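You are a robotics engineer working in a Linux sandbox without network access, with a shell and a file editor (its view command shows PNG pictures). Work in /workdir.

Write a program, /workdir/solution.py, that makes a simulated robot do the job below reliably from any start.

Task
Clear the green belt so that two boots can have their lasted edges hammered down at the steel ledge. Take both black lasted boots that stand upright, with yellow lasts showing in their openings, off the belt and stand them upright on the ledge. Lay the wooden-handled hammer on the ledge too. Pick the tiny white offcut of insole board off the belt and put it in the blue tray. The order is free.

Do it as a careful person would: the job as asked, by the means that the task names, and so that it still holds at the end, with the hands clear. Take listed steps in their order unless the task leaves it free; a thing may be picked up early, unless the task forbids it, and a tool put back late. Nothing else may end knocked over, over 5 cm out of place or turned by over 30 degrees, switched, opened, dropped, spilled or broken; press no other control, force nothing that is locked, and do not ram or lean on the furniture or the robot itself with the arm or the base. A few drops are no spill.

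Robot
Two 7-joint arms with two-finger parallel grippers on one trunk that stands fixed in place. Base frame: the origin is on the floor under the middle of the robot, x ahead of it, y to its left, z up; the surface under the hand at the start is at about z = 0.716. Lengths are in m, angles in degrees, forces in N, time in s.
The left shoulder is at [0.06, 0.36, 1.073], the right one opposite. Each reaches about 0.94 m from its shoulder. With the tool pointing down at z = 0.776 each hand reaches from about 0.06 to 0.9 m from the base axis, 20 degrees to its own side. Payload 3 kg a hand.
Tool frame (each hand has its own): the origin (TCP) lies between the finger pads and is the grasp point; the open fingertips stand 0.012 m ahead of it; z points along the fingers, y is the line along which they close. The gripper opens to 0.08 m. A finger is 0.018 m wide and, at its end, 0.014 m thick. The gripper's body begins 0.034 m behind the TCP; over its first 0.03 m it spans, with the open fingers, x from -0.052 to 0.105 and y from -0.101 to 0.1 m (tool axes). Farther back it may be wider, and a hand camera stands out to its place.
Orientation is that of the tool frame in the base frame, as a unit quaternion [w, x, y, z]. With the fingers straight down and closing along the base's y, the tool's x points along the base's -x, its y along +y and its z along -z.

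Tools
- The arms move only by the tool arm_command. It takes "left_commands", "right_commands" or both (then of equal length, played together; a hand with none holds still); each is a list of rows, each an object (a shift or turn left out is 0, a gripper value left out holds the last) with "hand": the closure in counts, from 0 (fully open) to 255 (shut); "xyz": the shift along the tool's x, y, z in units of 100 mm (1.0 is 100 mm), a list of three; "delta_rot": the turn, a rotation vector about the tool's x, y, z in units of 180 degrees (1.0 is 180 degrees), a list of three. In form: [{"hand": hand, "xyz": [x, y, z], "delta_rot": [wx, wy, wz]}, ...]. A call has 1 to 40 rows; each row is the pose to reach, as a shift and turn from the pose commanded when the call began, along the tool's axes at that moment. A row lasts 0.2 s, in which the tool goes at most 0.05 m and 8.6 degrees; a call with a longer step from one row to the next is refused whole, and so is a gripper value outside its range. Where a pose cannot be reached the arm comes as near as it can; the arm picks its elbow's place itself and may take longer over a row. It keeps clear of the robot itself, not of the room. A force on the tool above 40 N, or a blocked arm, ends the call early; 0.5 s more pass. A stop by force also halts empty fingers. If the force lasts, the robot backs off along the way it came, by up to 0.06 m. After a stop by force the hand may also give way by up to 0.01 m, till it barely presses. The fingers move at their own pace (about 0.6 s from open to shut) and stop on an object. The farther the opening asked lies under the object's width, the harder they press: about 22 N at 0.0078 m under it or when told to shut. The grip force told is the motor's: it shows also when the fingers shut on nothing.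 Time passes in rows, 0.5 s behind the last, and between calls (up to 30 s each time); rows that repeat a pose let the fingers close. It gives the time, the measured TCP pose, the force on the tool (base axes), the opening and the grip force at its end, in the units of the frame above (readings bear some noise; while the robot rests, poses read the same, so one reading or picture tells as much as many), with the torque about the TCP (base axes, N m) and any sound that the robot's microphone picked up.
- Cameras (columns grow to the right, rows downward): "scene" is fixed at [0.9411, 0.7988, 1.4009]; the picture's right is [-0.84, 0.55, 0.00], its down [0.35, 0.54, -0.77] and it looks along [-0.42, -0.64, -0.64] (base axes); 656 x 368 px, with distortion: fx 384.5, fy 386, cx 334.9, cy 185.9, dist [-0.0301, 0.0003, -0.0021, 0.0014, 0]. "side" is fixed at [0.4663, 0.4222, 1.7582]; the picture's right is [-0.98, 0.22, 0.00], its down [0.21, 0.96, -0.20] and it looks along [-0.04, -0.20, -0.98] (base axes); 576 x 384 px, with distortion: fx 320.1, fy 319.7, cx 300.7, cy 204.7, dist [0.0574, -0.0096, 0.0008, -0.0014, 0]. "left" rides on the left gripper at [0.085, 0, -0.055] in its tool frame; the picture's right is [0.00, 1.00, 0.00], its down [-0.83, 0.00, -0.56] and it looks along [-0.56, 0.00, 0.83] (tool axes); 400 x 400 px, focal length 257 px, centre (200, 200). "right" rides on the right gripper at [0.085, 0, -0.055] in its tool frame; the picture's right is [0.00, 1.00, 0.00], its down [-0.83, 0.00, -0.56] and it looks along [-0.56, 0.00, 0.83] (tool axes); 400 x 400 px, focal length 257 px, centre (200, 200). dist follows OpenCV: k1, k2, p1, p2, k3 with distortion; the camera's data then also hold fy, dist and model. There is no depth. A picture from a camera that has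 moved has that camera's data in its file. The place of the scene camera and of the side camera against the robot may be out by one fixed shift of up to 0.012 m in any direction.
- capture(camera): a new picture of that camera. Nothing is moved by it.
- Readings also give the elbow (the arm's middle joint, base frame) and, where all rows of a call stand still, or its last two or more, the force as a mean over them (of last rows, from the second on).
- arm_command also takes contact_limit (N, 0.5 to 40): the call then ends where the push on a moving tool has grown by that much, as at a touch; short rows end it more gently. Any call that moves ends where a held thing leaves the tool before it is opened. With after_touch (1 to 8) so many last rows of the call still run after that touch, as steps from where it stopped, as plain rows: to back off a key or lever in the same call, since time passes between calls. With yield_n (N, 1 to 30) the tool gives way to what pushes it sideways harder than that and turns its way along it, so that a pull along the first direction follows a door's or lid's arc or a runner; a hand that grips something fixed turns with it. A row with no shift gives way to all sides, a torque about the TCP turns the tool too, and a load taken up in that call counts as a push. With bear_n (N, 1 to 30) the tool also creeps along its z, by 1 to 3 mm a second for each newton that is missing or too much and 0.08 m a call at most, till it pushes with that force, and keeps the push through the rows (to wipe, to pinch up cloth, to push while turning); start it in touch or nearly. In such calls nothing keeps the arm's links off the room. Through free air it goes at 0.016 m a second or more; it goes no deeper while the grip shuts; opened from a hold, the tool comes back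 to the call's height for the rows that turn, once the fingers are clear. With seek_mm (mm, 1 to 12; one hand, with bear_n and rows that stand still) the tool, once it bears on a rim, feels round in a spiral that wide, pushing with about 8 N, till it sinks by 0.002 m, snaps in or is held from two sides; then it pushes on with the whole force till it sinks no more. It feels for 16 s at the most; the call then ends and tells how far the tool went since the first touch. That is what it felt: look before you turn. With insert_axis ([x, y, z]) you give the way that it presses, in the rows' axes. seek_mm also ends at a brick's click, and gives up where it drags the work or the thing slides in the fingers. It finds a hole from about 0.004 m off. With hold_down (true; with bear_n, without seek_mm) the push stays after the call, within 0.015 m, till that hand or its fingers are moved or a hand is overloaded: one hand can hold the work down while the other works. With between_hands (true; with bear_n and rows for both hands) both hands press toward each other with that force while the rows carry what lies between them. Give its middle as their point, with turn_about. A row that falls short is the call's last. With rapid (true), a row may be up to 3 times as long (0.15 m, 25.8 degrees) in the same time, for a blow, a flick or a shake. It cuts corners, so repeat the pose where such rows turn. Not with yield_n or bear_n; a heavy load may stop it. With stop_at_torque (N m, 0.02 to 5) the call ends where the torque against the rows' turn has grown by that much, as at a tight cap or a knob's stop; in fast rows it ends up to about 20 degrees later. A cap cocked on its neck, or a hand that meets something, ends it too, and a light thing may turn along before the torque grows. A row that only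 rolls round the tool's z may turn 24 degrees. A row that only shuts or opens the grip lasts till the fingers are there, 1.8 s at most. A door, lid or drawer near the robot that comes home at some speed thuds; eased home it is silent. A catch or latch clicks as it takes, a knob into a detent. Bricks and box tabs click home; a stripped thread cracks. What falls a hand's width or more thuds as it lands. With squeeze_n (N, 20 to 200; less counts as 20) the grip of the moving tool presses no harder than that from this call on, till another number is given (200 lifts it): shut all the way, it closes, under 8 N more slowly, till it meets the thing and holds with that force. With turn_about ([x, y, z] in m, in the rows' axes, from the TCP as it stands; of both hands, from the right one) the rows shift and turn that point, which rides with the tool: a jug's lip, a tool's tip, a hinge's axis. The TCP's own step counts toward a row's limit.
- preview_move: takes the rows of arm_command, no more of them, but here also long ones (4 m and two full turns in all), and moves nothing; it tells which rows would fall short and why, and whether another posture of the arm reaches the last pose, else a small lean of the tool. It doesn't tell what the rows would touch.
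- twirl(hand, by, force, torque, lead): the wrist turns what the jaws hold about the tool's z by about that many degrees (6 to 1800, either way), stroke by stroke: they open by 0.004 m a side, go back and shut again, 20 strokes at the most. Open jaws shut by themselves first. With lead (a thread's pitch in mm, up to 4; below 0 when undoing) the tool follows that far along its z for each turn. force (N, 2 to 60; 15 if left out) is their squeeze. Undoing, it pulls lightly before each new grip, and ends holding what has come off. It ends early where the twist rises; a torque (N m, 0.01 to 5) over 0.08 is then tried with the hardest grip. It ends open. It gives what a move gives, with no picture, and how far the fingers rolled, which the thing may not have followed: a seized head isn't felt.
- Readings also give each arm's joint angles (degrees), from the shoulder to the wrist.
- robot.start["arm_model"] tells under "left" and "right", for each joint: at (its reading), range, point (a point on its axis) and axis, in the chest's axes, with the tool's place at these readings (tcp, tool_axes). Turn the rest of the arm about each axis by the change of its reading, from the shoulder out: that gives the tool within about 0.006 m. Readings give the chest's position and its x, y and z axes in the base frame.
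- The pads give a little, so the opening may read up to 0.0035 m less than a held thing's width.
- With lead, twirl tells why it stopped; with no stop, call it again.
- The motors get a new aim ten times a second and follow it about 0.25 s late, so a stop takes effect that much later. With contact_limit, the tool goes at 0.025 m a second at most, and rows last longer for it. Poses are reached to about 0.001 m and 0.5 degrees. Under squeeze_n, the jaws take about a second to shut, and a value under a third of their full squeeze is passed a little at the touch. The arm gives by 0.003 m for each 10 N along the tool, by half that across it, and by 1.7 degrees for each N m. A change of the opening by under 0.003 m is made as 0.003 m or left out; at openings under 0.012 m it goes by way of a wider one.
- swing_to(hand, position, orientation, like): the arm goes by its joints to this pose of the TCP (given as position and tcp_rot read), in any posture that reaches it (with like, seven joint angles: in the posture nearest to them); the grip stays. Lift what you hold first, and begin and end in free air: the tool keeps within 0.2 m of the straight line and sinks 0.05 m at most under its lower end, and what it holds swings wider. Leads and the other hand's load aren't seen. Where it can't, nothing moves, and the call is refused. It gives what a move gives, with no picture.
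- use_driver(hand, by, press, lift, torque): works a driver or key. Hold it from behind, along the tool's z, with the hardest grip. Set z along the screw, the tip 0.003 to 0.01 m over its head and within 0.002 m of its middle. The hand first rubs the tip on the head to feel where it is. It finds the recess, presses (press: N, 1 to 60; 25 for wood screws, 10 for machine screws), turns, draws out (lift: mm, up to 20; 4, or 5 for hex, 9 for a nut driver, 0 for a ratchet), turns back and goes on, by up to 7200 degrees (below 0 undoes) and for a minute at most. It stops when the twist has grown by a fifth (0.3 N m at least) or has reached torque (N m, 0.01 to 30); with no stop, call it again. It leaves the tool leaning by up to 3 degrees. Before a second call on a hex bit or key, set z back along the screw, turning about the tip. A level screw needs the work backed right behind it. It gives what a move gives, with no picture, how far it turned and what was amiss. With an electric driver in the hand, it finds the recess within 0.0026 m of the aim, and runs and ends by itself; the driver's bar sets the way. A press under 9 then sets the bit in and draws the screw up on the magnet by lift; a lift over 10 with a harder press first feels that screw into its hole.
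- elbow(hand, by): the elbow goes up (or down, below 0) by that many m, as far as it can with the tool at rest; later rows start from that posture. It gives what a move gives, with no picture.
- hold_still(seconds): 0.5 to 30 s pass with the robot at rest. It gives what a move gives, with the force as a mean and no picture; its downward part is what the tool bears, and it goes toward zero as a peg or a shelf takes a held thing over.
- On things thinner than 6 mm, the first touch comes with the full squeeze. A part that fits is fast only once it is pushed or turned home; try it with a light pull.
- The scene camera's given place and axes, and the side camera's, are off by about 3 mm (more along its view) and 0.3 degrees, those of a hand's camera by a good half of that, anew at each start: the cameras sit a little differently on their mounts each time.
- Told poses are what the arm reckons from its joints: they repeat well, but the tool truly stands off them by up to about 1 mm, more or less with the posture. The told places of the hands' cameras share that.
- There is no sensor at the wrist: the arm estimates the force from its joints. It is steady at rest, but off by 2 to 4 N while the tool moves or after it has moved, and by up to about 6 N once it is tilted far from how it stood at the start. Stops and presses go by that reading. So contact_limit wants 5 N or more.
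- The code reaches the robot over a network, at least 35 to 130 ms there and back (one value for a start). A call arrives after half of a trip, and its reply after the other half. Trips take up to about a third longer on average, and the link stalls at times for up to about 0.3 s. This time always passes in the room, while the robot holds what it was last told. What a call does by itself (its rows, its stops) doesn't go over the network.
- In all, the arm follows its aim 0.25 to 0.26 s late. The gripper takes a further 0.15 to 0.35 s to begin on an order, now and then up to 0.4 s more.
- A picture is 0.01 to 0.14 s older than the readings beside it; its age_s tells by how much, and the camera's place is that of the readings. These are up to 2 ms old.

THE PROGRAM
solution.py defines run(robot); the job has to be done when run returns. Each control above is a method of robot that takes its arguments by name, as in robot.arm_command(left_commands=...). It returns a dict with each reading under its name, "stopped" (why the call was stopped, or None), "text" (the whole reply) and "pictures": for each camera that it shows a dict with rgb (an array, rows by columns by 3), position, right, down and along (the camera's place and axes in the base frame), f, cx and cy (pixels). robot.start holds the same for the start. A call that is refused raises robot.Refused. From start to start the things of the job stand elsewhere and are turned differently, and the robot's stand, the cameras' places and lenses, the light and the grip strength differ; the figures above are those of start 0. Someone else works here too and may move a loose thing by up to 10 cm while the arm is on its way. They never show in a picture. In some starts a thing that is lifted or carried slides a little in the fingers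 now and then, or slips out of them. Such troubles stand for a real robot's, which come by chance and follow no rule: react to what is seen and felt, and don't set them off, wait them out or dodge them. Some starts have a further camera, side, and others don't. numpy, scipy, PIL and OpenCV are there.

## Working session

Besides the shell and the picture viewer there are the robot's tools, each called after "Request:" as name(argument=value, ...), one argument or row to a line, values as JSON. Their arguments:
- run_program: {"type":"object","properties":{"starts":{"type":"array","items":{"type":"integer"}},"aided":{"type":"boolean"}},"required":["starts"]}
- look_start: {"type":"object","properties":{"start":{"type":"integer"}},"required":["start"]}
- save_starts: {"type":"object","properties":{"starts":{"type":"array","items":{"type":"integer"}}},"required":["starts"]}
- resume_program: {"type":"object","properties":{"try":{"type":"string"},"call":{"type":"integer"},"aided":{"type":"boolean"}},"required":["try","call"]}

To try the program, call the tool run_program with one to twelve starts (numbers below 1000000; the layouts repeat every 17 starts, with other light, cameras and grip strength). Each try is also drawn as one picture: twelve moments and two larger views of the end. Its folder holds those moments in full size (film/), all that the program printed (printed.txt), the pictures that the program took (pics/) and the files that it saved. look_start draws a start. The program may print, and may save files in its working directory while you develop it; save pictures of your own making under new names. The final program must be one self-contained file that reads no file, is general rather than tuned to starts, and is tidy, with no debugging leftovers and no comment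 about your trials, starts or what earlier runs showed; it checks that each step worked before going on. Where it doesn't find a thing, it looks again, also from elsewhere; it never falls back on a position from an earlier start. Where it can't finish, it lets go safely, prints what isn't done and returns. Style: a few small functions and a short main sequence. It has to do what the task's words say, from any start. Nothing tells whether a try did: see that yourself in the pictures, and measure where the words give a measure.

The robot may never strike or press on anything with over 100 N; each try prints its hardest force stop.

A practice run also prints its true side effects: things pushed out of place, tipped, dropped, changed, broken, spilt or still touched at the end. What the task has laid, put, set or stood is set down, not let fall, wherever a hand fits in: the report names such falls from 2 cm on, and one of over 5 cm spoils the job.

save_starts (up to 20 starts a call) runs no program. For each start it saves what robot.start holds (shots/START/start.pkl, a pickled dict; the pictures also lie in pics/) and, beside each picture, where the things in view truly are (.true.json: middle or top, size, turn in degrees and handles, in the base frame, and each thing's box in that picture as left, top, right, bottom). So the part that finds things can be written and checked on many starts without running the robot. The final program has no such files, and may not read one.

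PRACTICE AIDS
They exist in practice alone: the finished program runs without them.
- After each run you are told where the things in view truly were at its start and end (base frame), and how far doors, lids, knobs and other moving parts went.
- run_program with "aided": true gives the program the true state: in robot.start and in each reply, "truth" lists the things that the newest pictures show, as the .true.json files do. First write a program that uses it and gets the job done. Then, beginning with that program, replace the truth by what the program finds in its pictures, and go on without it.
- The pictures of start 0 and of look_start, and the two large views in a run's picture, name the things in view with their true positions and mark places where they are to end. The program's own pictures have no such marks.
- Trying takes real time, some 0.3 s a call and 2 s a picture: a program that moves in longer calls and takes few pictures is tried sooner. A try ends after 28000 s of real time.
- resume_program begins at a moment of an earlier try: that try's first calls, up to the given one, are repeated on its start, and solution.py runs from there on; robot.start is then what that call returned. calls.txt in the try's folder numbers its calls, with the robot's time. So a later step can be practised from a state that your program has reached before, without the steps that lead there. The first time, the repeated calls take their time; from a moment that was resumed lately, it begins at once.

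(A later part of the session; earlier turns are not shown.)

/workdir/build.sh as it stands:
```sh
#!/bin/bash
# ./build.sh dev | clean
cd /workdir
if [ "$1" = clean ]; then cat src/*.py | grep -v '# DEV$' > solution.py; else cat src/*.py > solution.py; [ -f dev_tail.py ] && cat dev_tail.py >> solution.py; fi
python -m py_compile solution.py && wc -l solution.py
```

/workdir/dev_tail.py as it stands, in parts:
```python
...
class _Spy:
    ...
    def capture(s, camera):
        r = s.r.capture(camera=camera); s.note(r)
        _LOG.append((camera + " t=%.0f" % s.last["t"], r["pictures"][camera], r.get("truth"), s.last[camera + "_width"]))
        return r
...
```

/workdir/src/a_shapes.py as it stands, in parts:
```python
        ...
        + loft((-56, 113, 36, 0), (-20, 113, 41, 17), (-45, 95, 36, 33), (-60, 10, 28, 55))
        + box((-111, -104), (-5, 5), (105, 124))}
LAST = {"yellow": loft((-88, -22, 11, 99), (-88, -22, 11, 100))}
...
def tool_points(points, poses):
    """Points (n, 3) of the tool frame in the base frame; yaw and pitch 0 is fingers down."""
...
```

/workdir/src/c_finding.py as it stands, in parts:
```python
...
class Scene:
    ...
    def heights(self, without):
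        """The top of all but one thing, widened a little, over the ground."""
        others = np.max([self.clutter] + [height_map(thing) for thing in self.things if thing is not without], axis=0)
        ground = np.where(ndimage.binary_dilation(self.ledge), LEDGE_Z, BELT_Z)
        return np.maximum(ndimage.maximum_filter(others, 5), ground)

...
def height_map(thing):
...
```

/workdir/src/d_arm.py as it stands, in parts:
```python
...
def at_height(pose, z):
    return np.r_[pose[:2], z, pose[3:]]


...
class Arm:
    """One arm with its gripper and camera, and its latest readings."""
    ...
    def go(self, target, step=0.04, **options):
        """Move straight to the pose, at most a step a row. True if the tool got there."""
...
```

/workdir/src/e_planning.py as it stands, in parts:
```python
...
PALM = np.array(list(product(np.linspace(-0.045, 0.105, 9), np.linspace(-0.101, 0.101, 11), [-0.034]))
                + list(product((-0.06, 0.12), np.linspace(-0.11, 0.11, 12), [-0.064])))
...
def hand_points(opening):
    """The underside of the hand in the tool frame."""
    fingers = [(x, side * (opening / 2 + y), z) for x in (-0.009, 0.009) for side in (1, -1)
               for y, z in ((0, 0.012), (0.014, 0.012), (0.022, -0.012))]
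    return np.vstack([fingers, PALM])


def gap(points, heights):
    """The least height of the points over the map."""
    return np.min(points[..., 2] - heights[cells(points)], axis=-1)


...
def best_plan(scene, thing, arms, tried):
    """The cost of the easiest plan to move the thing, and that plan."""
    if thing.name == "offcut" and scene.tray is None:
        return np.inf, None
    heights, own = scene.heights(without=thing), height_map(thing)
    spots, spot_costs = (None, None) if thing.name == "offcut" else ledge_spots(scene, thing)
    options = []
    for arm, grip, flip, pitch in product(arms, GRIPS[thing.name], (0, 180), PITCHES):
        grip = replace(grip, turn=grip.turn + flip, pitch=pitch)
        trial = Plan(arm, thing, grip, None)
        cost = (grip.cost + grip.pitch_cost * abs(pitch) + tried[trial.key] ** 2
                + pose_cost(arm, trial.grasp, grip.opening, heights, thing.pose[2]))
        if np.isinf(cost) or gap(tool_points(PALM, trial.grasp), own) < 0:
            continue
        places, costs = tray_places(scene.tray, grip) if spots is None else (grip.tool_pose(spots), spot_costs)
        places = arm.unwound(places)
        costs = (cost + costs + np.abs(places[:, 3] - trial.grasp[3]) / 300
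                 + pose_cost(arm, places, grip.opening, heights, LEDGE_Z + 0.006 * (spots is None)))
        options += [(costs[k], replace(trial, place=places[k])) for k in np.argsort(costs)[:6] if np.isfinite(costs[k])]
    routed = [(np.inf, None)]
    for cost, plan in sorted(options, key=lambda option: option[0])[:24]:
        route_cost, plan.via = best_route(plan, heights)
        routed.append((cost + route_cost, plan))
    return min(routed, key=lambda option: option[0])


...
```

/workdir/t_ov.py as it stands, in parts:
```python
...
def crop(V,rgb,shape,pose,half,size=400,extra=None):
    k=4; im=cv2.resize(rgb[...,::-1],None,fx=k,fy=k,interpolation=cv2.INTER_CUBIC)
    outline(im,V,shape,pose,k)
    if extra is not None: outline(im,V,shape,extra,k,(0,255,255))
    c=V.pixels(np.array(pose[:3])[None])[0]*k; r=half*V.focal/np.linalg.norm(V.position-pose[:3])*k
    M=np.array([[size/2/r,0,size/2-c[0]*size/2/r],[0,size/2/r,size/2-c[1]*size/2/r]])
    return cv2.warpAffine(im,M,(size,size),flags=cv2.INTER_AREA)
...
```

Request:
run_program(
  starts=[111,112,113,114,115,116,117,118],
)

```text
start 111: the program ran to its end; ended at 312 s after 157 calls; force stops 0; side effects: none; picture: runs/033_start111/film.png
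truly, at the start (base frame, m): insole offcut middle [0.584, -0.103, 0.717], turned -112.0 degrees; scrap tray middle [0.324, 0.179, 0.739], turned 18.0 degrees; shoe hammer middle [0.842, -0.01, 0.729], turned 174.0 degrees; steel ledge top [0.357, 0.15, 0.72], turned 0.0 degrees; lasted boot middle [0.576, 0.246, 0.779], turned -19.0 degrees; lasted boot middle [0.615, 0.395, 0.779], turned -9.0 degrees; lasting pincers middle [0.304, -0.086, 0.728], turned -97.0 degrees; green pincer handle middle [0.28, -0.076, 0.728], turned to 12.9 degrees (shut 0.0, open 32.0)
truly, at the end (base frame, m): insole offcut middle [0.32, 0.181, 0.727], turned -120.0 degrees; scrap tray middle [0.324, 0.179, 0.739], turned 18.0 degrees; shoe hammer middle [0.392, -0.005, 0.733], turned 100.0 degrees; steel ledge top [0.357, 0.15, 0.72], turned 0.0 degrees; lasted boot middle [0.362, 0.462, 0.783], turned 131.0 degrees; lasted boot middle [0.393, 0.641, 0.783], turned 102.0 degrees; outer ball margin of the first open boot middle [0.297, -0.403, 0.799], turned to 72.0 degrees (shut 0.0, open 125.0); half-lasted boot middle [0.38, -0.381, 0.755], turned -89.0 degrees; outer heel margin of the first open boot middle [0.296, -0.33, 0.79], turned to 72.0 degrees (shut 0.0, open 125.0)
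truly, parts that move: green pincer handle turns from 0 (shut) to 32 (open) degrees: 12.9 at the start, 12.9 to 12.9 on the way, 12.9 at the end; outer heel margin of the first open boot turns from 0 (shut) to 125 (open) degrees: 72 at the start, 72 to 72 on the way, 72 at the end; outer ball margin of the first open boot turns from 0 (shut) to 125 (open) degrees: 72 at the start, 72 to 72 on the way, 72 at the end
Done.

start 112: the program ran to its end; ended at 268 s after 139 calls; force stops 0; side effects: none; picture: runs/033_start112/film.png
truly, at the start (base frame, m): insole offcut middle [0.727, 0.137, 0.717], turned 40.0 degrees; scrap tray middle [0.354, 0.214, 0.739], turned -89.0 degrees; shoe hammer middle [0.617, -0.115, 0.729], turned 46.0 degrees; steel ledge top [0.407, 0.15, 0.72], turned 0.0 degrees; lasted boot middle [0.61, 0.202, 0.779], turned 76.0 degrees; lasted boot middle [0.634, 0.459, 0.779], turned 154.0 degrees; line lamp switch middle [0.117, 0.536, 1.2], turned to 12.0 degrees (shut -12.0, open 12.0); lasting pincers middle [0.354, -0.086, 0.728], turned -97.0 degrees; green pincer handle middle [0.33, -0.076, 0.728], turned to 12.9 degrees (shut 0.0, open 32.0)
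truly, at the end (base frame, m): insole offcut middle [0.352, 0.214, 0.727], turned 0.0 degrees; scrap tray middle [0.355, 0.214, 0.739], turned -89.0 degrees; shoe hammer middle [0.433, 0.004, 0.733], turned 110.0 degrees; steel ledge top [0.407, 0.15, 0.72], turned 0.0 degrees; lasted boot middle [0.406, 0.448, 0.783], turned 120.0 degrees; lasted boot middle [0.417, 0.638, 0.783], turned 130.0 degrees; outer ball margin of the first open boot middle [0.347, -0.403, 0.799], turned to 72.0 degrees (shut 0.0, open 125.0); outer heel margin of the first open boot middle [0.346, -0.33, 0.79], turned to 72.0 degrees (shut 0.0, open 125.0); half-lasted boot middle [0.43, -0.381, 0.755], turned -89.0 degrees
truly, parts that move: line lamp switch turns from -12 (shut) to 12 (open) degrees: 12 at the start, 12 to 12 on the way, 12 at the end; green pincer handle turns from 0 (shut) to 32 (open) degrees: 12.9 at the start, 12.9 to 12.9 on the way, 12.9 at the end; outer heel margin of the first open boot turns from 0 (shut) to 125 (open) degrees: 72 at the start, 72 to 72 on the way, 72 at the end; outer ball margin of the first open boot turns from 0 (shut) to 125 (open) degrees: 72 at the start, 72 to 72 on the way, 72 at the end; inner heel margin of the first open boot turns from 0 (shut) to 125 (open) degrees: 72 at the start, 72 to 72 on the way, 72 at the end
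Done.

start 113: the program ran to its end; ended at 271 s after 139 calls; force stops 0; side effects: none; picture: runs/033_start113/film.png
truly, at the start (base frame, m): insole offcut middle [0.676, -0.063, 0.717], turned -86.0 degrees; scrap tray middle [0.365, 0.109, 0.737], turned 90.0 degrees; shoe hammer middle [0.797, 0.085, 0.729], turned -174.0 degrees; steel ledge top [0.357, 0.15, 0.72], turned 0.0 degrees; lasted boot middle [0.717, 0.302, 0.779], turned 4.0 degrees; lasted boot middle [0.561, 0.535, 0.779], turned 36.0 degrees; lasting pincers middle [0.304, -0.086, 0.728], turned -97.0 degrees; green pincer handle middle [0.28, -0.076, 0.728], turned to 12.9 degrees (shut 0.0, open 32.0)
truly, at the end (base frame, m): insole offcut middle [0.36, 0.115, 0.725], turned -80.0 degrees; scrap tray middle [0.365, 0.109, 0.737], turned 90.0 degrees; shoe hammer middle [0.393, -0.127, 0.733], turned -100.0 degrees; steel ledge top [0.357, 0.15, 0.72], turned 0.0 degrees; lasted boot middle [0.361, 0.488, 0.783], turned 130.0 degrees; lasted boot middle [0.369, 0.657, 0.783], turned 120.0 degrees; outer ball margin of the first open boot middle [0.297, -0.403, 0.799], turned to 72.0 degrees (shut 0.0, open 125.0); half-lasted boot middle [0.38, -0.381, 0.755], turned -89.0 degrees; outer heel margin of the first open boot middle [0.296, -0.33, 0.79], turned to 72.0 degrees (shut 0.0, open 125.0)
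truly, parts that move: green pincer handle turns from 0 (shut) to 32 (open) degrees: 12.9 at the start, 12.9 to 12.9 on the way, 12.9 at the end; line lamp switch turns from -12 (shut) to 12 (open) degrees: 12 at the start, 12 to 12 on the way, 12 at the end; outer heel margin of the first open boot turns from 0 (shut) to 125 (open) degrees: 72 at the start, 72 to 72 on the way, 72 at the end; outer ball margin of the first open boot turns from 0 (shut) to 125 (open) degrees: 72 at the start, 72 to 72 on the way, 72 at the end
Done.

start 114: the program ran to its end; ended at 338 s after 182 calls; force stops 0; side effects: none; picture: runs/033_start114/film.png
truly, at the start (base frame, m): insole offcut middle [0.608, 0.127, 0.717], turned -32.0 degrees; scrap tray middle [0.307, 0.276, 0.737], turned 0.0 degrees; shoe hammer middle [0.657, 0.008, 0.729], turned -176.0 degrees; steel ledge top [0.357, 0.15, 0.72], turned 0.0 degrees; lasted boot middle [0.555, 0.274, 0.78], turned -143.0 degrees; lasted boot middle [0.568, 0.506, 0.779], turned -57.0 degrees; lasting pincers middle [0.304, -0.086, 0.728], turned -97.0 degrees; green pincer handle middle [0.28, -0.076, 0.728], turned to 12.9 degrees (shut 0.0, open 32.0)
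truly, at the end (base frame, m): insole offcut middle [0.302, 0.277, 0.725], turned -40.0 degrees; scrap tray middle [0.307, 0.276, 0.737], turned 0.0 degrees; shoe hammer middle [0.377, 0.035, 0.733], turned 110.0 degrees; steel ledge top [0.357, 0.15, 0.72], turned 0.0 degrees; lasted boot middle [0.372, 0.643, 0.783], turned 120.0 degrees; lasted boot middle [0.361, 0.48, 0.783], turned 131.0 degrees; outer ball margin of the first open boot middle [0.297, -0.403, 0.799], turned to 72.0 degrees (shut 0.0, open 125.0); half-lasted boot middle [0.38, -0.381, 0.755], turned -89.0 degrees; outer heel margin of the first open boot middle [0.296, -0.33, 0.79], turned to 72.0 degrees (shut 0.0, open 125.0)
truly, parts that move: green pincer handle turns from 0 (shut) to 32 (open) degrees: 12.9 at the start, 12.9 to 12.9 on the way, 12.9 at the end; outer heel margin of the first open boot turns from 0 (shut) to 125 (open) degrees: 72 at the start, 72 to 72 on the way, 72 at the end; outer ball margin of the first open boot turns from 0 (shut) to 125 (open) degrees: 72 at the start, 72 to 72 on the way, 72 at the end
Done.

start 115: the program ran to its end; ended at 260 s after 138 calls; force stops 1, the hardest at 65 N; side effects: none; picture: runs/033_start115/film.png
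truly, at the start (base frame, m): insole offcut middle [0.748, 0.244, 0.717], turned -152.0 degrees; scrap tray middle [0.305, 0.294, 0.738], turned -86.0 degrees; shoe hammer middle [0.646, -0.059, 0.729], turned 134.0 degrees; steel ledge top [0.357, 0.15, 0.72], turned 0.0 degrees; lasted boot middle [0.56, 0.277, 0.779], turned 109.0 degrees; lasted boot middle [0.604, 0.504, 0.779], turned -22.0 degrees; lasting pincers middle [0.304, -0.086, 0.728], turned -97.0 degrees; green pincer handle middle [0.28, -0.076, 0.728], turned to 12.9 degrees (shut 0.0, open 32.0); line lamp switch middle [0.067, 0.536, 1.2], turned to 12.0 degrees (shut -12.0, open 12.0); flask cap middle [0.202, 0.522, 0.636], turned 0.0 degrees
truly, at the end (base frame, m): insole offcut middle [0.312, 0.27, 0.727], turned 160.0 degrees; scrap tray middle [0.305, 0.295, 0.738], turned -86.0 degrees; shoe hammer middle [0.377, 0.02, 0.733], turned 110.0 degrees; steel ledge top [0.357, 0.15, 0.72], turned 0.0 degrees; lasted boot middle [0.368, 0.647, 0.783], turned 124.0 degrees; lasted boot middle [0.352, 0.495, 0.783], turned -50.0 degrees; outer ball margin of the first open boot middle [0.297, -0.403, 0.799], turned to 72.0 degrees (shut 0.0, open 125.0); half-lasted boot middle [0.38, -0.381, 0.755], turned -89.0 degrees; outer heel margin of the first open boot middle [0.296, -0.33, 0.79], turned to 72.0 degrees (shut 0.0, open 125.0); line lamp switch middle [0.067, 0.536, 1.2], turned to 12.0 degrees (shut -12.0, open 12.0)
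truly, parts that move: green pincer handle turns from 0 (shut) to 32 (open) degrees: 12.9 at the start, 12.9 to 12.9 on the way, 12.9 at the end; line lamp switch turns from -12 (shut) to 12 (open) degrees: 12 at the start, 12 to 12 on the way, 12 at the end; outer heel margin of the first open boot turns from 0 (shut) to 125 (open) degrees: 72 at the start, 72 to 72 on the way, 72 at the end; outer ball margin of the first open boot turns from 0 (shut) to 125 (open) degrees: 72 at the start, 72 to 72 on the way, 72 at the end
Done.

start 116: the program ran to its end; ended at 405 s after 219 calls; force stops 0; side effects: none; picture: runs/033_start116/film.png
truly, at the start (base frame, m): insole offcut middle [0.58, 0.0, 0.717], turned -32.0 degrees; scrap tray middle [0.338, 0.229, 0.739], turned -44.0 degrees; shoe hammer middle [0.758, 0.12, 0.729], turned -175.0 degrees; steel ledge top [0.357, 0.2, 0.72], turned 0.0 degrees; lasted boot middle [0.554, 0.331, 0.779], turned -88.0 degrees; lasted boot middle [0.543, 0.607, 0.779], turned 123.0 degrees; lasting pincers middle [0.304, -0.036, 0.728], turned -97.0 degrees; green pincer handle middle [0.28, -0.026, 0.728], turned to 12.9 degrees (shut 0.0, open 32.0); line lamp switch middle [0.067, 0.586, 1.2], turned to 12.0 degrees (shut -12.0, open 12.0); flask cap middle [0.202, 0.572, 0.636], turned 0.0 degrees; outer heel margin of the first open boot middle [0.296, -0.28, 0.79], turned to 72.0 degrees (shut 0.0, open 125.0); half-lasted boot middle [0.38, -0.331, 0.755], turned -89.0 degrees
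truly, at the end (base frame, m): insole offcut middle [0.339, 0.229, 0.727], turned -20.0 degrees; scrap tray middle [0.338, 0.229, 0.739], turned -44.0 degrees; shoe hammer middle [0.401, -0.079, 0.733], turned -100.0 degrees; steel ledge top [0.357, 0.2, 0.72], turned 0.0 degrees; lasted boot middle [0.398, 0.421, 0.783], turned -92.0 degrees; lasted boot middle [0.393, 0.678, 0.783], turned 101.0 degrees; outer ball margin of the first open boot middle [0.297, -0.353, 0.799], turned to 72.0 degrees (shut 0.0, open 125.0); half-lasted boot middle [0.38, -0.331, 0.755], turned -89.0 degrees; outer heel margin of the first open boot middle [0.296, -0.28, 0.79], turned to 72.0 degrees (shut 0.0, open 125.0); line lamp switch middle [0.067, 0.586, 1.2], turned to 12.0 degrees (shut -12.0, open 12.0)
truly, parts that move: green pincer handle turns from 0 (shut) to 32 (open) degrees: 12.9 at the start, 12.9 to 12.9 on the way, 12.9 at the end; line lamp switch turns from -12 (shut) to 12 (open) degrees: 12 at the start, 12 to 12 on the way, 12 at the end; outer heel margin of the first open boot turns from 0 (shut) to 125 (open) degrees: 72 at the start, 72 to 72 on the way, 72 at the end; outer ball margin of the first open boot turns from 0 (shut) to 125 (open) degrees: 72 at the start, 72 to 72 on the way, 72 at the end
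Done.

start 117: the program ran to its end; ended at 292 s after 156 calls; force stops 0; side effects: none; picture: runs/033_start117/film.png
truly, at the start (base frame, m): insole offcut middle [0.704, 0.134, 0.717], turned -6.0 degrees; scrap tray middle [0.374, 0.278, 0.737], turned -172.0 degrees; shoe hammer middle [0.759, -0.021, 0.729], turned -117.0 degrees; steel ledge top [0.407, 0.15, 0.72], turned 0.0 degrees; lasted boot middle [0.62, 0.207, 0.779], turned 179.0 degrees; lasted boot middle [0.639, 0.425, 0.779], turned 160.0 degrees; lasting pincers middle [0.354, -0.086, 0.728], turned -97.0 degrees; green pincer handle middle [0.33, -0.076, 0.728], turned to 12.9 degrees (shut 0.0, open 32.0)
truly, at the end (base frame, m): insole offcut middle [0.368, 0.283, 0.725], turned -20.0 degrees; scrap tray middle [0.374, 0.278, 0.737], turned -172.0 degrees; shoe hammer middle [0.441, -0.064, 0.733], turned -90.0 degrees; steel ledge top [0.407, 0.15, 0.72], turned 0.0 degrees; lasted boot middle [0.411, 0.479, 0.783], turned 131.0 degrees; lasted boot middle [0.416, 0.657, 0.783], turned 120.0 degrees; outer ball margin of the first open boot middle [0.347, -0.403, 0.799], turned to 72.0 degrees (shut 0.0, open 125.0); outer heel margin of the first open boot middle [0.346, -0.33, 0.79], turned to 72.0 degrees (shut 0.0, open 125.0); half-lasted boot middle [0.43, -0.381, 0.755], turned -89.0 degrees
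truly, parts that move: green pincer handle turns from 0 (shut) to 32 (open) degrees: 12.9 at the start, 12.9 to 12.9 on the way, 12.9 at the end; outer heel margin of the first open boot turns from 0 (shut) to 125 (open) degrees: 72 at the start, 72 to 72 on the way, 72 at the end; outer ball margin of the first open boot turns from 0 (shut) to 125 (open) degrees: 72 at the start, 72 to 72 on the way, 72 at the end; inner heel margin of the first open boot turns from 0 (shut) to 125 (open) degrees: 72 at the start, 72 to 72 on the way, 72 at the end
Done.

start 118: the program ran to its end; ended at 334 s after 187 calls; force stops 0; side effects: none; picture: runs/033_start118/film.png
truly, at the start (base frame, m): insole offcut middle [0.687, -0.074, 0.717], turned 94.0 degrees; scrap tray middle [0.437, 0.273, 0.737], turned 15.0 degrees; shoe hammer middle [0.794, 0.092, 0.729], turned -172.0 degrees; steel ledge top [0.407, 0.15, 0.72], turned 0.0 degrees; lasted boot middle [0.678, 0.258, 0.779], turned 12.0 degrees; lasted boot middle [0.645, 0.557, 0.779], turned 103.0 degrees; line lamp switch middle [0.117, 0.536, 1.2], turned to 12.0 degrees (shut -12.0, open 12.0); flask cap middle [0.252, 0.522, 0.636], turned 0.0 degrees; lasting pincers middle [0.354, -0.086, 0.728], turned -97.0 degrees; green pincer handle middle [0.33, -0.076, 0.728], turned to 12.9 degrees (shut 0.0, open 32.0)
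truly, at the end (base frame, m): insole offcut middle [0.436, 0.277, 0.725], turned 100.0 degrees; scrap tray middle [0.437, 0.273, 0.737], turned 15.0 degrees; shoe hammer middle [0.423, 0.039, 0.733], turned 110.0 degrees; steel ledge top [0.407, 0.15, 0.72], turned 0.0 degrees; lasted boot middle [0.394, 0.496, 0.783], turned -60.0 degrees; lasted boot middle [0.416, 0.648, 0.783], turned 120.0 degrees; outer ball margin of the first open boot middle [0.347, -0.403, 0.799], turned to 72.0 degrees (shut 0.0, open 125.0); outer heel margin of the first open boot middle [0.346, -0.33, 0.79], turned to 72.0 degrees (shut 0.0, open 125.0); half-lasted boot middle [0.43, -0.381, 0.755], turned -89.0 degrees; line lamp switch middle [0.117, 0.536, 1.2], turned to 12.0 degrees (shut -12.0, open 12.0)
truly, parts that move: line lamp switch turns from -12 (shut) to 12 (open) degrees: 12 at the start, 12 to 12 on the way, 12 at the end; green pincer handle turns from 0 (shut) to 32 (open) degrees: 12.9 at the start, 12.9 to 12.9 on the way, 12.9 at the end; outer heel margin of the first open boot turns from 0 (shut) to 125 (open) degrees: 72 at the start, 72 to 72 on the way, 72 at the end; outer ball margin of the first open boot turns from 0 (shut) to 125 (open) degrees: 72 at the start, 72 to 72 on the way, 72 at the end; inner heel margin of the first open boot turns from 0 (shut) to 125 (open) degrees: 72 at the start, 72 to 72 on the way, 72 at the end
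Done.
```

```bash
cd /workdir && awk '{printf "%s:%.1f%s ", $1,$2-p,substr($4,1,1); p=$2}' runs/033_start115/calls.txt; echo; ls runs/033_start115/film
```

```text
1:1.9s 2:1.7s 3:0.0c 4:2.1s 5:0.1c 6:2.2s 7:0.1c 8:3.2s 9:2.3s 10:0.1c 11:2.8s 12:0.1c 13:8.2s 14:4.9s 15:0.1c 16:1.6a 17:0.1c 18:0.8a 19:4.0a 20:1.4a 21:0.1c 22:2.1a 23:1.7a 24:0.8a 25:6.0a 26:2.5a 27:3.2a 28:1.7a 29:1.6a 30:1.2a 31:2.2s 32:1.9s 33:0.1c 34:2.1s 35:0.1c 36:2.2s 37:0.1c 38:3.2s 39:1.7s 40:0.1c 41:1.9s 42:0.1c 43:7.9s 44:3.3s 45:0.1c 46:1.8a 47:0.1c 48:0.9a 49:4.1a 50:1.5a 51:0.0c 52:2.0a 53:2.5a 54:2.4a 55:2.4a 56:2.2a 57:3.2a 58:1.7a 59:1.6a 60:1.2a 61:1.8s 62:2.7s 63:0.1c 64:2.0s 65:0.1c 66:2.2s 67:0.1c 68:3.2s 69:1.6s 70:0.0c 71:2.0s 72:0.1c 73:7.0s 74:2.6a 75:3.1s 76:0.0c 77:2.6a 78:0.1c 79:0.8a 80:3.8a 81:1.5a 82:0.1c 83:1.7a 84:1.6a 85:0.9a 86:4.0a 87:1.6a 88:3.0a 89:1.4a 90:1.6a 91:1.6a 92:2.7s 93:1.2a 94:0.1c 95:2.6s 96:0.1c 97:2.2s 98:0.1c 99:3.2s 100:1.5s 101:0.1c 102:2.1s 103:0.1c 104:6.8s 105:7.6a 106:3.0s 107:0.1c 108:3.7a 109:0.1c 110:1.3a 111:4.0a 112:2.3a 113:2.0a 114:2.0a 115:0.8a 116:6.0a 117:0.1c 118:2.6a 119:2.9a 120:1.0a 121:0.8a 122:1.2a 123:1.6a 124:1.6a 125:2.6s 126:1.9s 127:0.1c 128:2.0s 129:0.1c 130:1.4s 131:0.1c 132:2.6s 133:2.4s 134:1.1a 135:0.4c 136:2.2s 137:0.1c 138:7.0s 
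00_0s.png
01_17s.png
02_36s.png
03_54s.png
04_72s.png
05_92s.png
06_112s.png
07_136s.png
08_160s.png
09_191s.png
10_227s.png
11_260s.png
```

View /workdir/runs/033_start115/film.png

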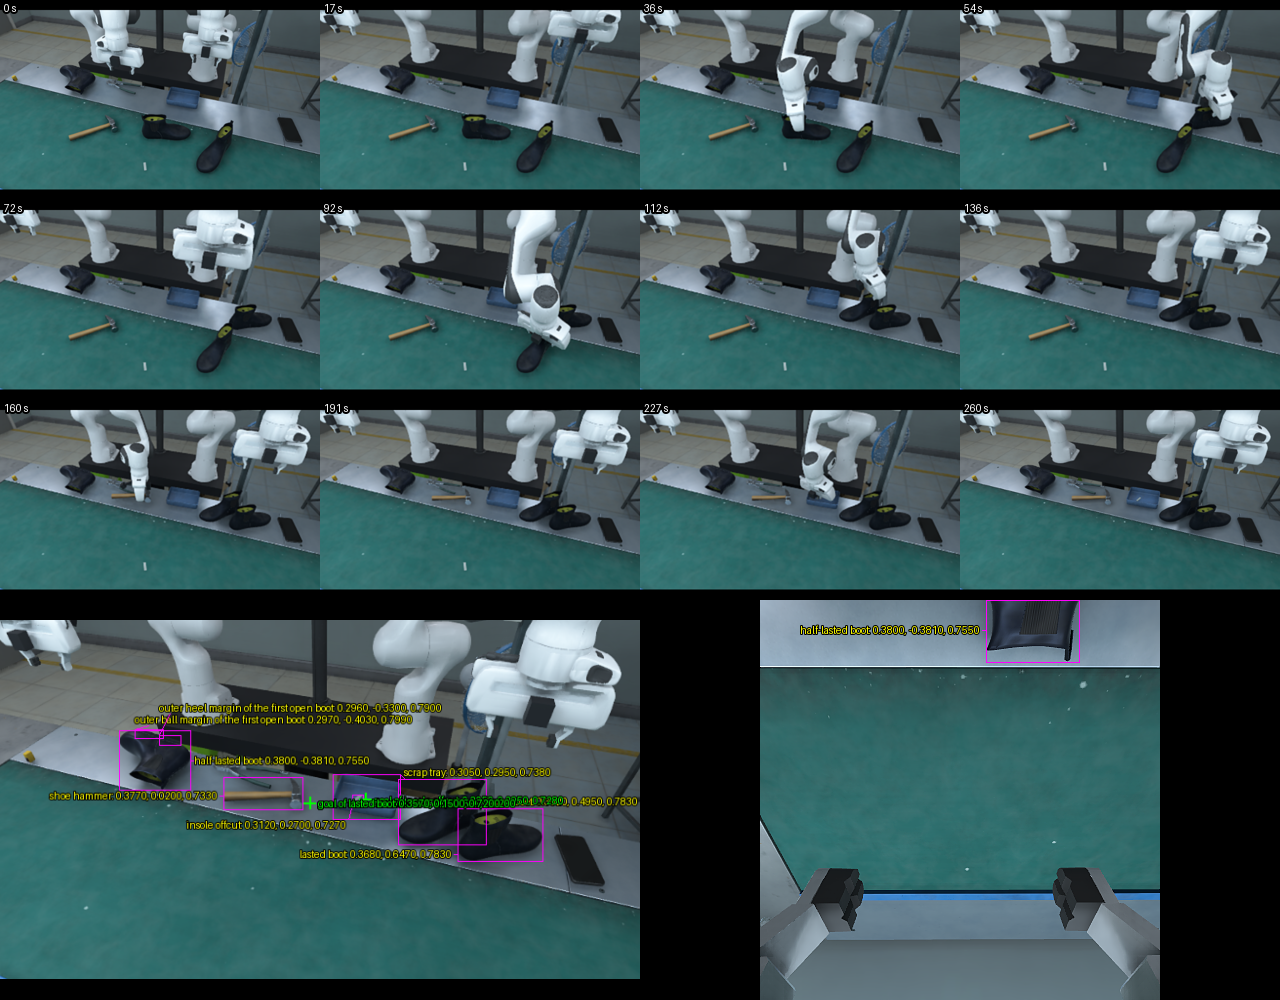

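```bash
cd /workdir && cat > solution.py <<'E'
def run(robot):
    s = robot.start
    print(s.get("stopped"))
    for side in ("left", "right"): print(side, *[s[side + k] for k in ("_position", "_tcp_rot", "_force", "_width", "_gripper_force")])
E
```

```text
(no output)
```

Request:
resume_program(
  try="runs/033_start115",
  call=113,
  aided=true,
)

```text
start 115: the program ran to its end; ended at 215 s after 0 calls; force stops 1, the hardest at 65 N; side effects: insole offcut is still touched; picture: runs/034_start115/film.png
truly, at the start (base frame, m): insole offcut middle [0.748, 0.244, 0.717], turned -152.0 degrees; scrap tray middle [0.305, 0.294, 0.738], turned -86.0 degrees; shoe hammer middle [0.646, -0.059, 0.729], turned 134.0 degrees; steel ledge top [0.357, 0.15, 0.72], turned 0.0 degrees; lasted boot middle [0.56, 0.277, 0.779], turned 109.0 degrees; lasted boot middle [0.604, 0.504, 0.779], turned -22.0 degrees; lasting pincers middle [0.304, -0.086, 0.728], turned -97.0 degrees; green pincer handle middle [0.28, -0.076, 0.728], turned to 12.9 degrees (shut 0.0, open 32.0); line lamp switch middle [0.067, 0.536, 1.2], turned to 12.0 degrees (shut -12.0, open 12.0); flask cap middle [0.202, 0.522, 0.636], turned 0.0 degrees
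truly, at the end (base frame, m): insole offcut middle [0.748, 0.245, 0.718], turned -152.0 degrees; scrap tray middle [0.305, 0.294, 0.738], turned -86.0 degrees; shoe hammer middle [0.377, 0.02, 0.733], turned 110.0 degrees; steel ledge top [0.357, 0.15, 0.72], turned 0.0 degrees; lasted boot middle [0.368, 0.647, 0.783], turned 124.0 degrees; lasted boot middle [0.352, 0.495, 0.783], turned -50.0 degrees; outer ball margin of the first open boot middle [0.297, -0.403, 0.799], turned to 72.0 degrees (shut 0.0, open 125.0); half-lasted boot middle [0.38, -0.381, 0.755], turned -89.0 degrees; outer heel margin of the first open boot middle [0.296, -0.33, 0.79], turned to 72.0 degrees (shut 0.0, open 125.0)
truly, parts that move: green pincer handle turns from 0 (shut) to 32 (open) degrees: 12.9 at the start, 12.9 to 12.9 on the way, 12.9 at the end; line lamp switch turns from -12 (shut) to 12 (open) degrees: 12 at the start, 12 to 12 on the way, 12 at the end; outer heel margin of the first open boot turns from 0 (shut) to 125 (open) degrees: 72 at the start, 72 to 72 on the way, 72 at the end; outer ball margin of the first open boot turns from 0 (shut) to 125 (open) degrees: 72 at the start, 72 to 72 on the way, 72 at the end
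None
left [0.7478, 0.2446, 0.7281] [0.001, -0.242, 0.97, 0.0] [1.0, 1.2, 1.0] 0.009 23.1
right [0.5002, -0.4203, 1.0999] [0.0, 0.002, 1.0, 0.001] [-0.2, -0.1, -0.5] 0.08 0.0
```

Request:
resume_program(
  try="runs/033_start115",
  call=57,
  aided=true,
)

```text
start 115: the program ran to its end; ended at 109 s after 0 calls; force stops 1, the hardest at 65 N; side effects: boot is still touched; picture: runs/035_start115/film.png
truly, at the start (base frame, m): insole offcut middle [0.748, 0.244, 0.717], turned -152.0 degrees; scrap tray middle [0.305, 0.294, 0.738], turned -86.0 degrees; shoe hammer middle [0.646, -0.059, 0.729], turned 134.0 degrees; steel ledge top [0.357, 0.15, 0.72], turned 0.0 degrees; lasted boot middle [0.56, 0.277, 0.779], turned 109.0 degrees; lasted boot middle [0.604, 0.504, 0.779], turned -22.0 degrees; lasting pincers middle [0.304, -0.086, 0.728], turned -97.0 degrees; green pincer handle middle [0.28, -0.076, 0.728], turned to 12.9 degrees (shut 0.0, open 32.0); line lamp switch middle [0.067, 0.536, 1.2], turned to 12.0 degrees (shut -12.0, open 12.0); flask cap middle [0.202, 0.522, 0.636], turned 0.0 degrees
truly, at the end (base frame, m): insole offcut middle [0.748, 0.244, 0.717], turned -152.0 degrees; scrap tray middle [0.305, 0.294, 0.738], turned -86.0 degrees; shoe hammer middle [0.646, -0.059, 0.729], turned 134.0 degrees; steel ledge top [0.357, 0.15, 0.72], turned 0.0 degrees; lasted boot middle [0.368, 0.648, 0.783], turned 124.0 degrees; lasted boot middle [0.352, 0.496, 0.783], turned -50.0 degrees; flask cap middle [0.202, 0.522, 0.636], turned 0.0 degrees; vacuum flask middle [0.202, 0.522, 0.549], turned 0.0 degrees; mobile phone middle [0.36, 0.83, 0.724], turned 100.0 degrees; outer ball margin of the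 first open boot middle [0.297, -0.403, 0.799], turned to 72.0 degrees (shut 0.0, open 125.0); half-lasted boot middle [0.38, -0.381, 0.755], turned -89.0 degrees; outer heel margin of the first open boot middle [0.296, -0.33, 0.79], turned to 72.0 degrees (shut 0.0, open 125.0); round stool middle [0.306, 0.528, 0.225], turned 0.0 degrees
truly, parts that move: green pincer handle turns from 0 (shut) to 32 (open) degrees: 12.9 at the start, 12.9 to 12.9 on the way, 12.9 at the end; line lamp switch turns from -12 (shut) to 12 (open) degrees: 12 at the start, 12 to 12 on the way, 12 at the end; outer heel margin of the first open boot turns from 0 (shut) to 125 (open) degrees: 72 at the start, 72 to 72 on the way, 72 at the end; outer ball margin of the first open boot turns from 0 (shut) to 125 (open) degrees: 72 at the start, 72 to 72 on the way, 72 at the end
stopped in row 14 (left hand): the force on the tool passed its limit at 65 N (the readings are from after the stop); the commanded pose is now the measured one
left [0.3388, 0.5115, 0.8147] [-0.135, 0.415, 0.896, 0.075] [2.9, 0.6, -5.6] 0.0394 32.7
right [0.5007, -0.42, 1.1001] [0.0, 0.002, 1.0, 0.0] [0.6, -0.4, 0.1] 0.08 0.1
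```

```bash
cd /workdir && cat src/*.py | grep -v '# DEV$' > solution.py && cat >> solution.py <<'E'

def run(robot):
    arm = Arm(robot, "left"); last = {}
    read = arm.read
    def spy(r): last.update(r); read(r)
    arm.read = spy
    def boots(): return [(t["centre"], t["yaw"], t["tilt"]) for t in robot.capture(camera="scene")["truth"] if t["name"] == "lasted boot"]
    print(arm.pose.round(4), robot.start["left_force"], boots())
    p = arm.pose.copy()
    for z in (0.820, 0.817, 0.816, 0.815, 0.814, 0.813, 0.812, 0.811):
        arm.go(at_height(p, z), 0.0015)
        print(z, arm.pose[2], last["left_force"], last["left_ft_torque"], arm.opening, arm.stopped[:90])
    print(boots())
E
```

```text
(no output)
```

Request:
resume_program(
  try="runs/033_start115",
  call=56,
  aided=true,
)

```text
start 115: the program ran to its end; ended at 115 s after 10 calls; force stops 4, the hardest at 77 N; side effects: boot is still touched; picture: runs/036_start115/film.png
truly, at the start (base frame, m): insole offcut middle [0.748, 0.244, 0.717], turned -152.0 degrees; scrap tray middle [0.305, 0.294, 0.738], turned -86.0 degrees; shoe hammer middle [0.646, -0.059, 0.729], turned 134.0 degrees; steel ledge top [0.357, 0.15, 0.72], turned 0.0 degrees; lasted boot middle [0.56, 0.277, 0.779], turned 109.0 degrees; lasted boot middle [0.604, 0.504, 0.779], turned -22.0 degrees; lasting pincers middle [0.304, -0.086, 0.728], turned -97.0 degrees; green pincer handle middle [0.28, -0.076, 0.728], turned to 12.9 degrees (shut 0.0, open 32.0); line lamp switch middle [0.067, 0.536, 1.2], turned to 12.0 degrees (shut -12.0, open 12.0); flask cap middle [0.202, 0.522, 0.636], turned 0.0 degrees
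truly, at the end (base frame, m): insole offcut middle [0.748, 0.244, 0.717], turned -152.0 degrees; scrap tray middle [0.305, 0.294, 0.738], turned -86.0 degrees; shoe hammer middle [0.646, -0.059, 0.729], turned 134.0 degrees; steel ledge top [0.357, 0.15, 0.72], turned 0.0 degrees; lasted boot middle [0.369, 0.647, 0.783], turned 124.0 degrees; lasted boot middle [0.353, 0.495, 0.783], turned -50.0 degrees; flask cap middle [0.202, 0.522, 0.636], turned 0.0 degrees; vacuum flask middle [0.202, 0.522, 0.549], turned 0.0 degrees; mobile phone middle [0.36, 0.83, 0.724], turned 100.0 degrees; outer ball margin of the first open boot middle [0.297, -0.403, 0.799], turned to 72.0 degrees (shut 0.0, open 125.0); half-lasted boot middle [0.38, -0.381, 0.755], turned -89.0 degrees; outer heel margin of the first open boot middle [0.296, -0.33, 0.79], turned to 72.0 degrees (shut 0.0, open 125.0); round stool middle [0.306, 0.528, 0.225], turned 0.0 degrees
truly, parts that move: green pincer handle turns from 0 (shut) to 32 (open) degrees: 12.9 at the start, 12.9 to 12.9 on the way, 12.9 at the end; line lamp switch turns from -12 (shut) to 12 (open) degrees: 12 at the start, 12 to 12 on the way, 12 at the end; outer heel margin of the first open boot turns from 0 (shut) to 125 (open) degrees: 72 at the start, 72 to 72 on the way, 72 at the end; outer ball margin of the first open boot turns from 0 (shut) to 125 (open) degrees: 72 at the start, 72 to 72 on the way, 72 at the end
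[  0.3382   0.5128   0.8293 -50.3328  18.0644] [1.3, 1.5, -6.6] [([0.368, 0.649, 0.783], 121.0, 0), ([0.352, 0.495, 0.798], -50.0, 1)]
0.82 0.8199 [1.2, 1.4, -5.5] [-0.03, 0.21, 0.24] 0.0398 
0.817 0.8172 [1.4, 1.1, -6.0] [0.03, 0.09, 0.25] 0.0398 
0.816 0.8156 [1.0, 1.0, -6.1] [0.12, 0.1, 0.3] 0.0398 
0.815 0.8155 [0.7, 2.7, -7.1] [-0.03, 0.14, 0.37] 0.0398 
0.814 0.8157 [0.1, 1.2, -6.3] [0.13, 0.07, 0.05] 0.0398 stopped in row 2 (left hand): the force on the tool passed its limit at 60 N (the readings
0.813 0.8144 [1.2, 1.5, -6.4] [0.08, 0.14, 0.22] 0.0394 stopped in row 2 (left hand): the force on the tool passed its limit at 40 N (the readings
0.812 0.8142 [1.7, 2.5, -2.8] [-0.06, 0.12, 0.24] 0.0394 stopped in row 2 (left hand): the force on the tool passed its limit at 77 N (the readings
0.811 0.8148 [2.1, 2.5, -6.0] [-0.08, 0.14, 0.13] 0.0394 stopped in row 3 (left hand): the force on the tool passed its limit at 40 N (the readings
[([0.369, 0.647, 0.783], 124.0, 0), ([0.353, 0.495, 0.783], -50.0, 0)]
```

```bash
cd /workdir && python -c "
from PIL import Image
im=Image.open('runs/035_start115/film.png'); print(im.size); im.crop((0,600,1280,1000)).save('v/o.png')"
```

```text
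(1280, 1000)
```

View /workdir/v/o.png

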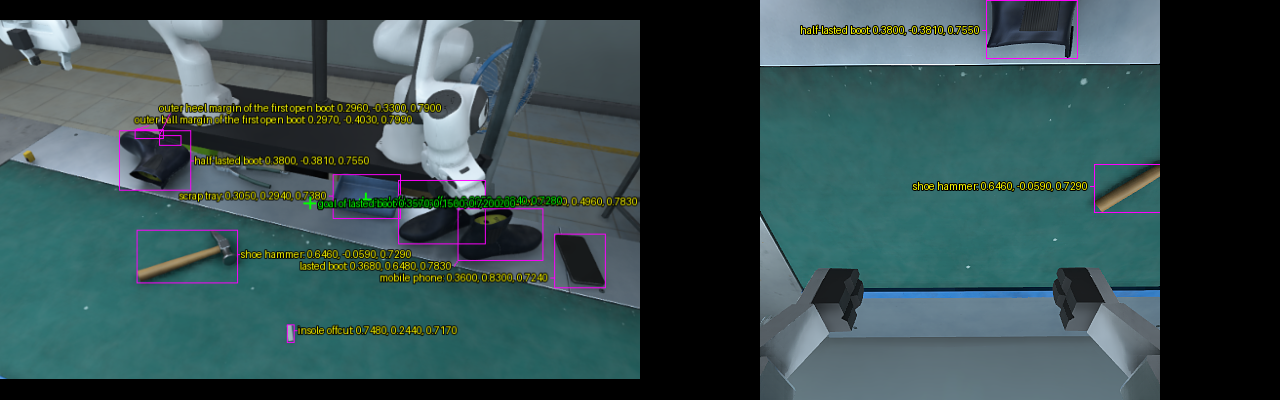

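```bash
cd /workdir && python - <<'E'
import glob,re,collections,json
C=collections.defaultdict(list)
for f in sorted(glob.glob('runs/0[123]*/log.txt')):
    if int(f[5:8])<14: continue
    for b in open(f).read().split('PLAN')[1:]:
        if "'boot'" not in b.split('\n')[0]: continue
        m=re.search(r'turn=(-?\d+), .*pitch=(-?\d+)\)',b); g=re.search(r'grip (\S+) (\w+)',b); p=re.search(r'placed (\w+)',b)
        if m and g: C[int(m[1]),int(m[2])].append((f[5:-8],float(g[1]),p[1]=='True'))
for k,v in sorted(C.items()): print(k,len(v),'widths %.3f-%.3f'%(min(x[1] for x in v),max(x[1] for x in v)),'lost:',[x[0] for x in v if not x[2]])
for v in json.load(open('shots/0/pics/000_scene.true.json')).values():
    if isinstance(v,list): print([x for x in v if x['name']=='lasted boot'][0])
E
```

```text
(0, -10) 4 widths 0.040-0.041 lost: ['020_start46', '032_start3']
(0, 0) 25 widths 0.038-0.042 lost: ['014_start13', '015_start36', '015_start38', '017_start47', '032_start3']
(0, 10) 5 widths 0.039-0.040 lost: ['015_start38']
(0, 18) 1 widths 0.041-0.041 lost: []
(180, -10) 1 widths 0.038-0.038 lost: []
(180, 0) 14 widths 0.037-0.041 lost: ['015_start36']
(180, 10) 13 widths 0.037-0.040 lost: ['016_start44', '017_start49']
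(180, 18) 2 widths 0.039-0.041 lost: []
{'name': 'lasted boot', 'centre': [0.613, 0.288, 0.779], 'size': [0.226, 0.083, 0.126], 'yaw': 162.0, 'tilt': 0, 'foot_top_z': [0.716, 0.843], 'box': [279, 203, 378, 259]}
```

```bash
cd /workdir && python - <<'E'
def sub(f,a,b):
    s=open(f).read(); assert s.count(a)==1,(f,a); open(f,'w').write(s.replace(a,b))
sub('src/a_shapes.py','(105, 124)','(105, 127)')
sub('src/e_planning.py','''    """The underside of the hand in the tool frame."""
''','''    """The underside of the hand in the tool frame, with room to spare under the palm."""
''')
sub('src/e_planning.py','return np.vstack([fingers, PALM])','return np.vstack([fingers, PALM + [0, 0, 0.008]])')
sub('src/e_planning.py','heights, own = scene.heights(without=thing), height_map(thing)','heights, own = scene.heights(without=thing), ndimage.maximum_filter(height_map(thing), 5)')
sub('src/e_planning.py','gap(tool_points(PALM, trial.grasp), own) < 0:','gap(tool_points(PALM, trial.grasp), own) < -0.004:')
E
./build.sh dev
(timeout 560 python t_syn.py 0 0 45 > v/s0.txt 2>&1 & timeout 560 python t_syn.py 0 45 90 > v/s1.txt 2>&1; wait); cat v/s0.txt v/s1.txt
```

```text
857 solution.py
1  [] [('b', 5.5, 0.038), ('b', 13.8, 0.038), ('h', 6.3, 0.03), ('o', 6.7, 0.09)] 9s
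2  [] [('b', 4.7, 0.038), ('b', 5.9, 0.038), ('h', 6.2, 0.065), ('o', 3.2, 0.043)] 8s
11  [] [('b', 5.4, 0.038), ('b', 6.3, 0.038), ('h', 16.0, 0.059), ('o', 3.1, 0.043)] 11s
15  [] [('b', 4.2, 0.038), ('b', 4.8, 0.038), ('h', 6.3, 0.065), ('o', 3.0, 0.043)] 15s
23  [] [('b', 10.7, 0.146), ('b', 7.9, 0.038), ('h', 6.8, 0.03), ('o', 3.2, 0.043)] 6s
27  [] [('b', 4.1, 0.038), ('b', 4.8, 0.038), ('h', 9.9, 0.065), ('o', 2.9, 0.043)] 11s
28  [] [('b', 4.5, 0.038), ('b', 4.8, 0.038), ('h', 4.4, 0.065), ('o', 3.6, 0.043)] 13s
35  [] [('b', 4.9, 0.038), ('b', 14.0, 0.073), ('h', 13.3, 0.065), ('o', 4.6, 0.043)] 12s
44  [] [('b', 4.7, 0.038), ('b', 11.8, 0.038), ('h', 6.5, 0.03), ('o', 7.3, 0.09)] 13s
45 layouts
52  [] [('b', 4.1, 0.038), ('b', 5.2, 0.038), ('h', 5.4, 0.065), ('o', 3.0, 0.043)] 12s
60  [] [('b', 5.4, 0.038), ('b', 11.2, 0.073), ('h', 2.7, 0.03), ('o', 6.4, 0.043)] 15s
84  [] [('b', 4.7, 0.038), ('b', 8.6, 0.073), ('h', 2.1, 0.03), ('o', 3.0, 0.043)] 14s
45 layouts
```

```bash
cd /workdir && ./build.sh clean; awk 'length>120{print NR": "length}' solution.py; grep -c -i -e 'DEV' -e truth solution.py; cp solution.py v/clean_v3.py
```

```text
810 solution.py
0
```

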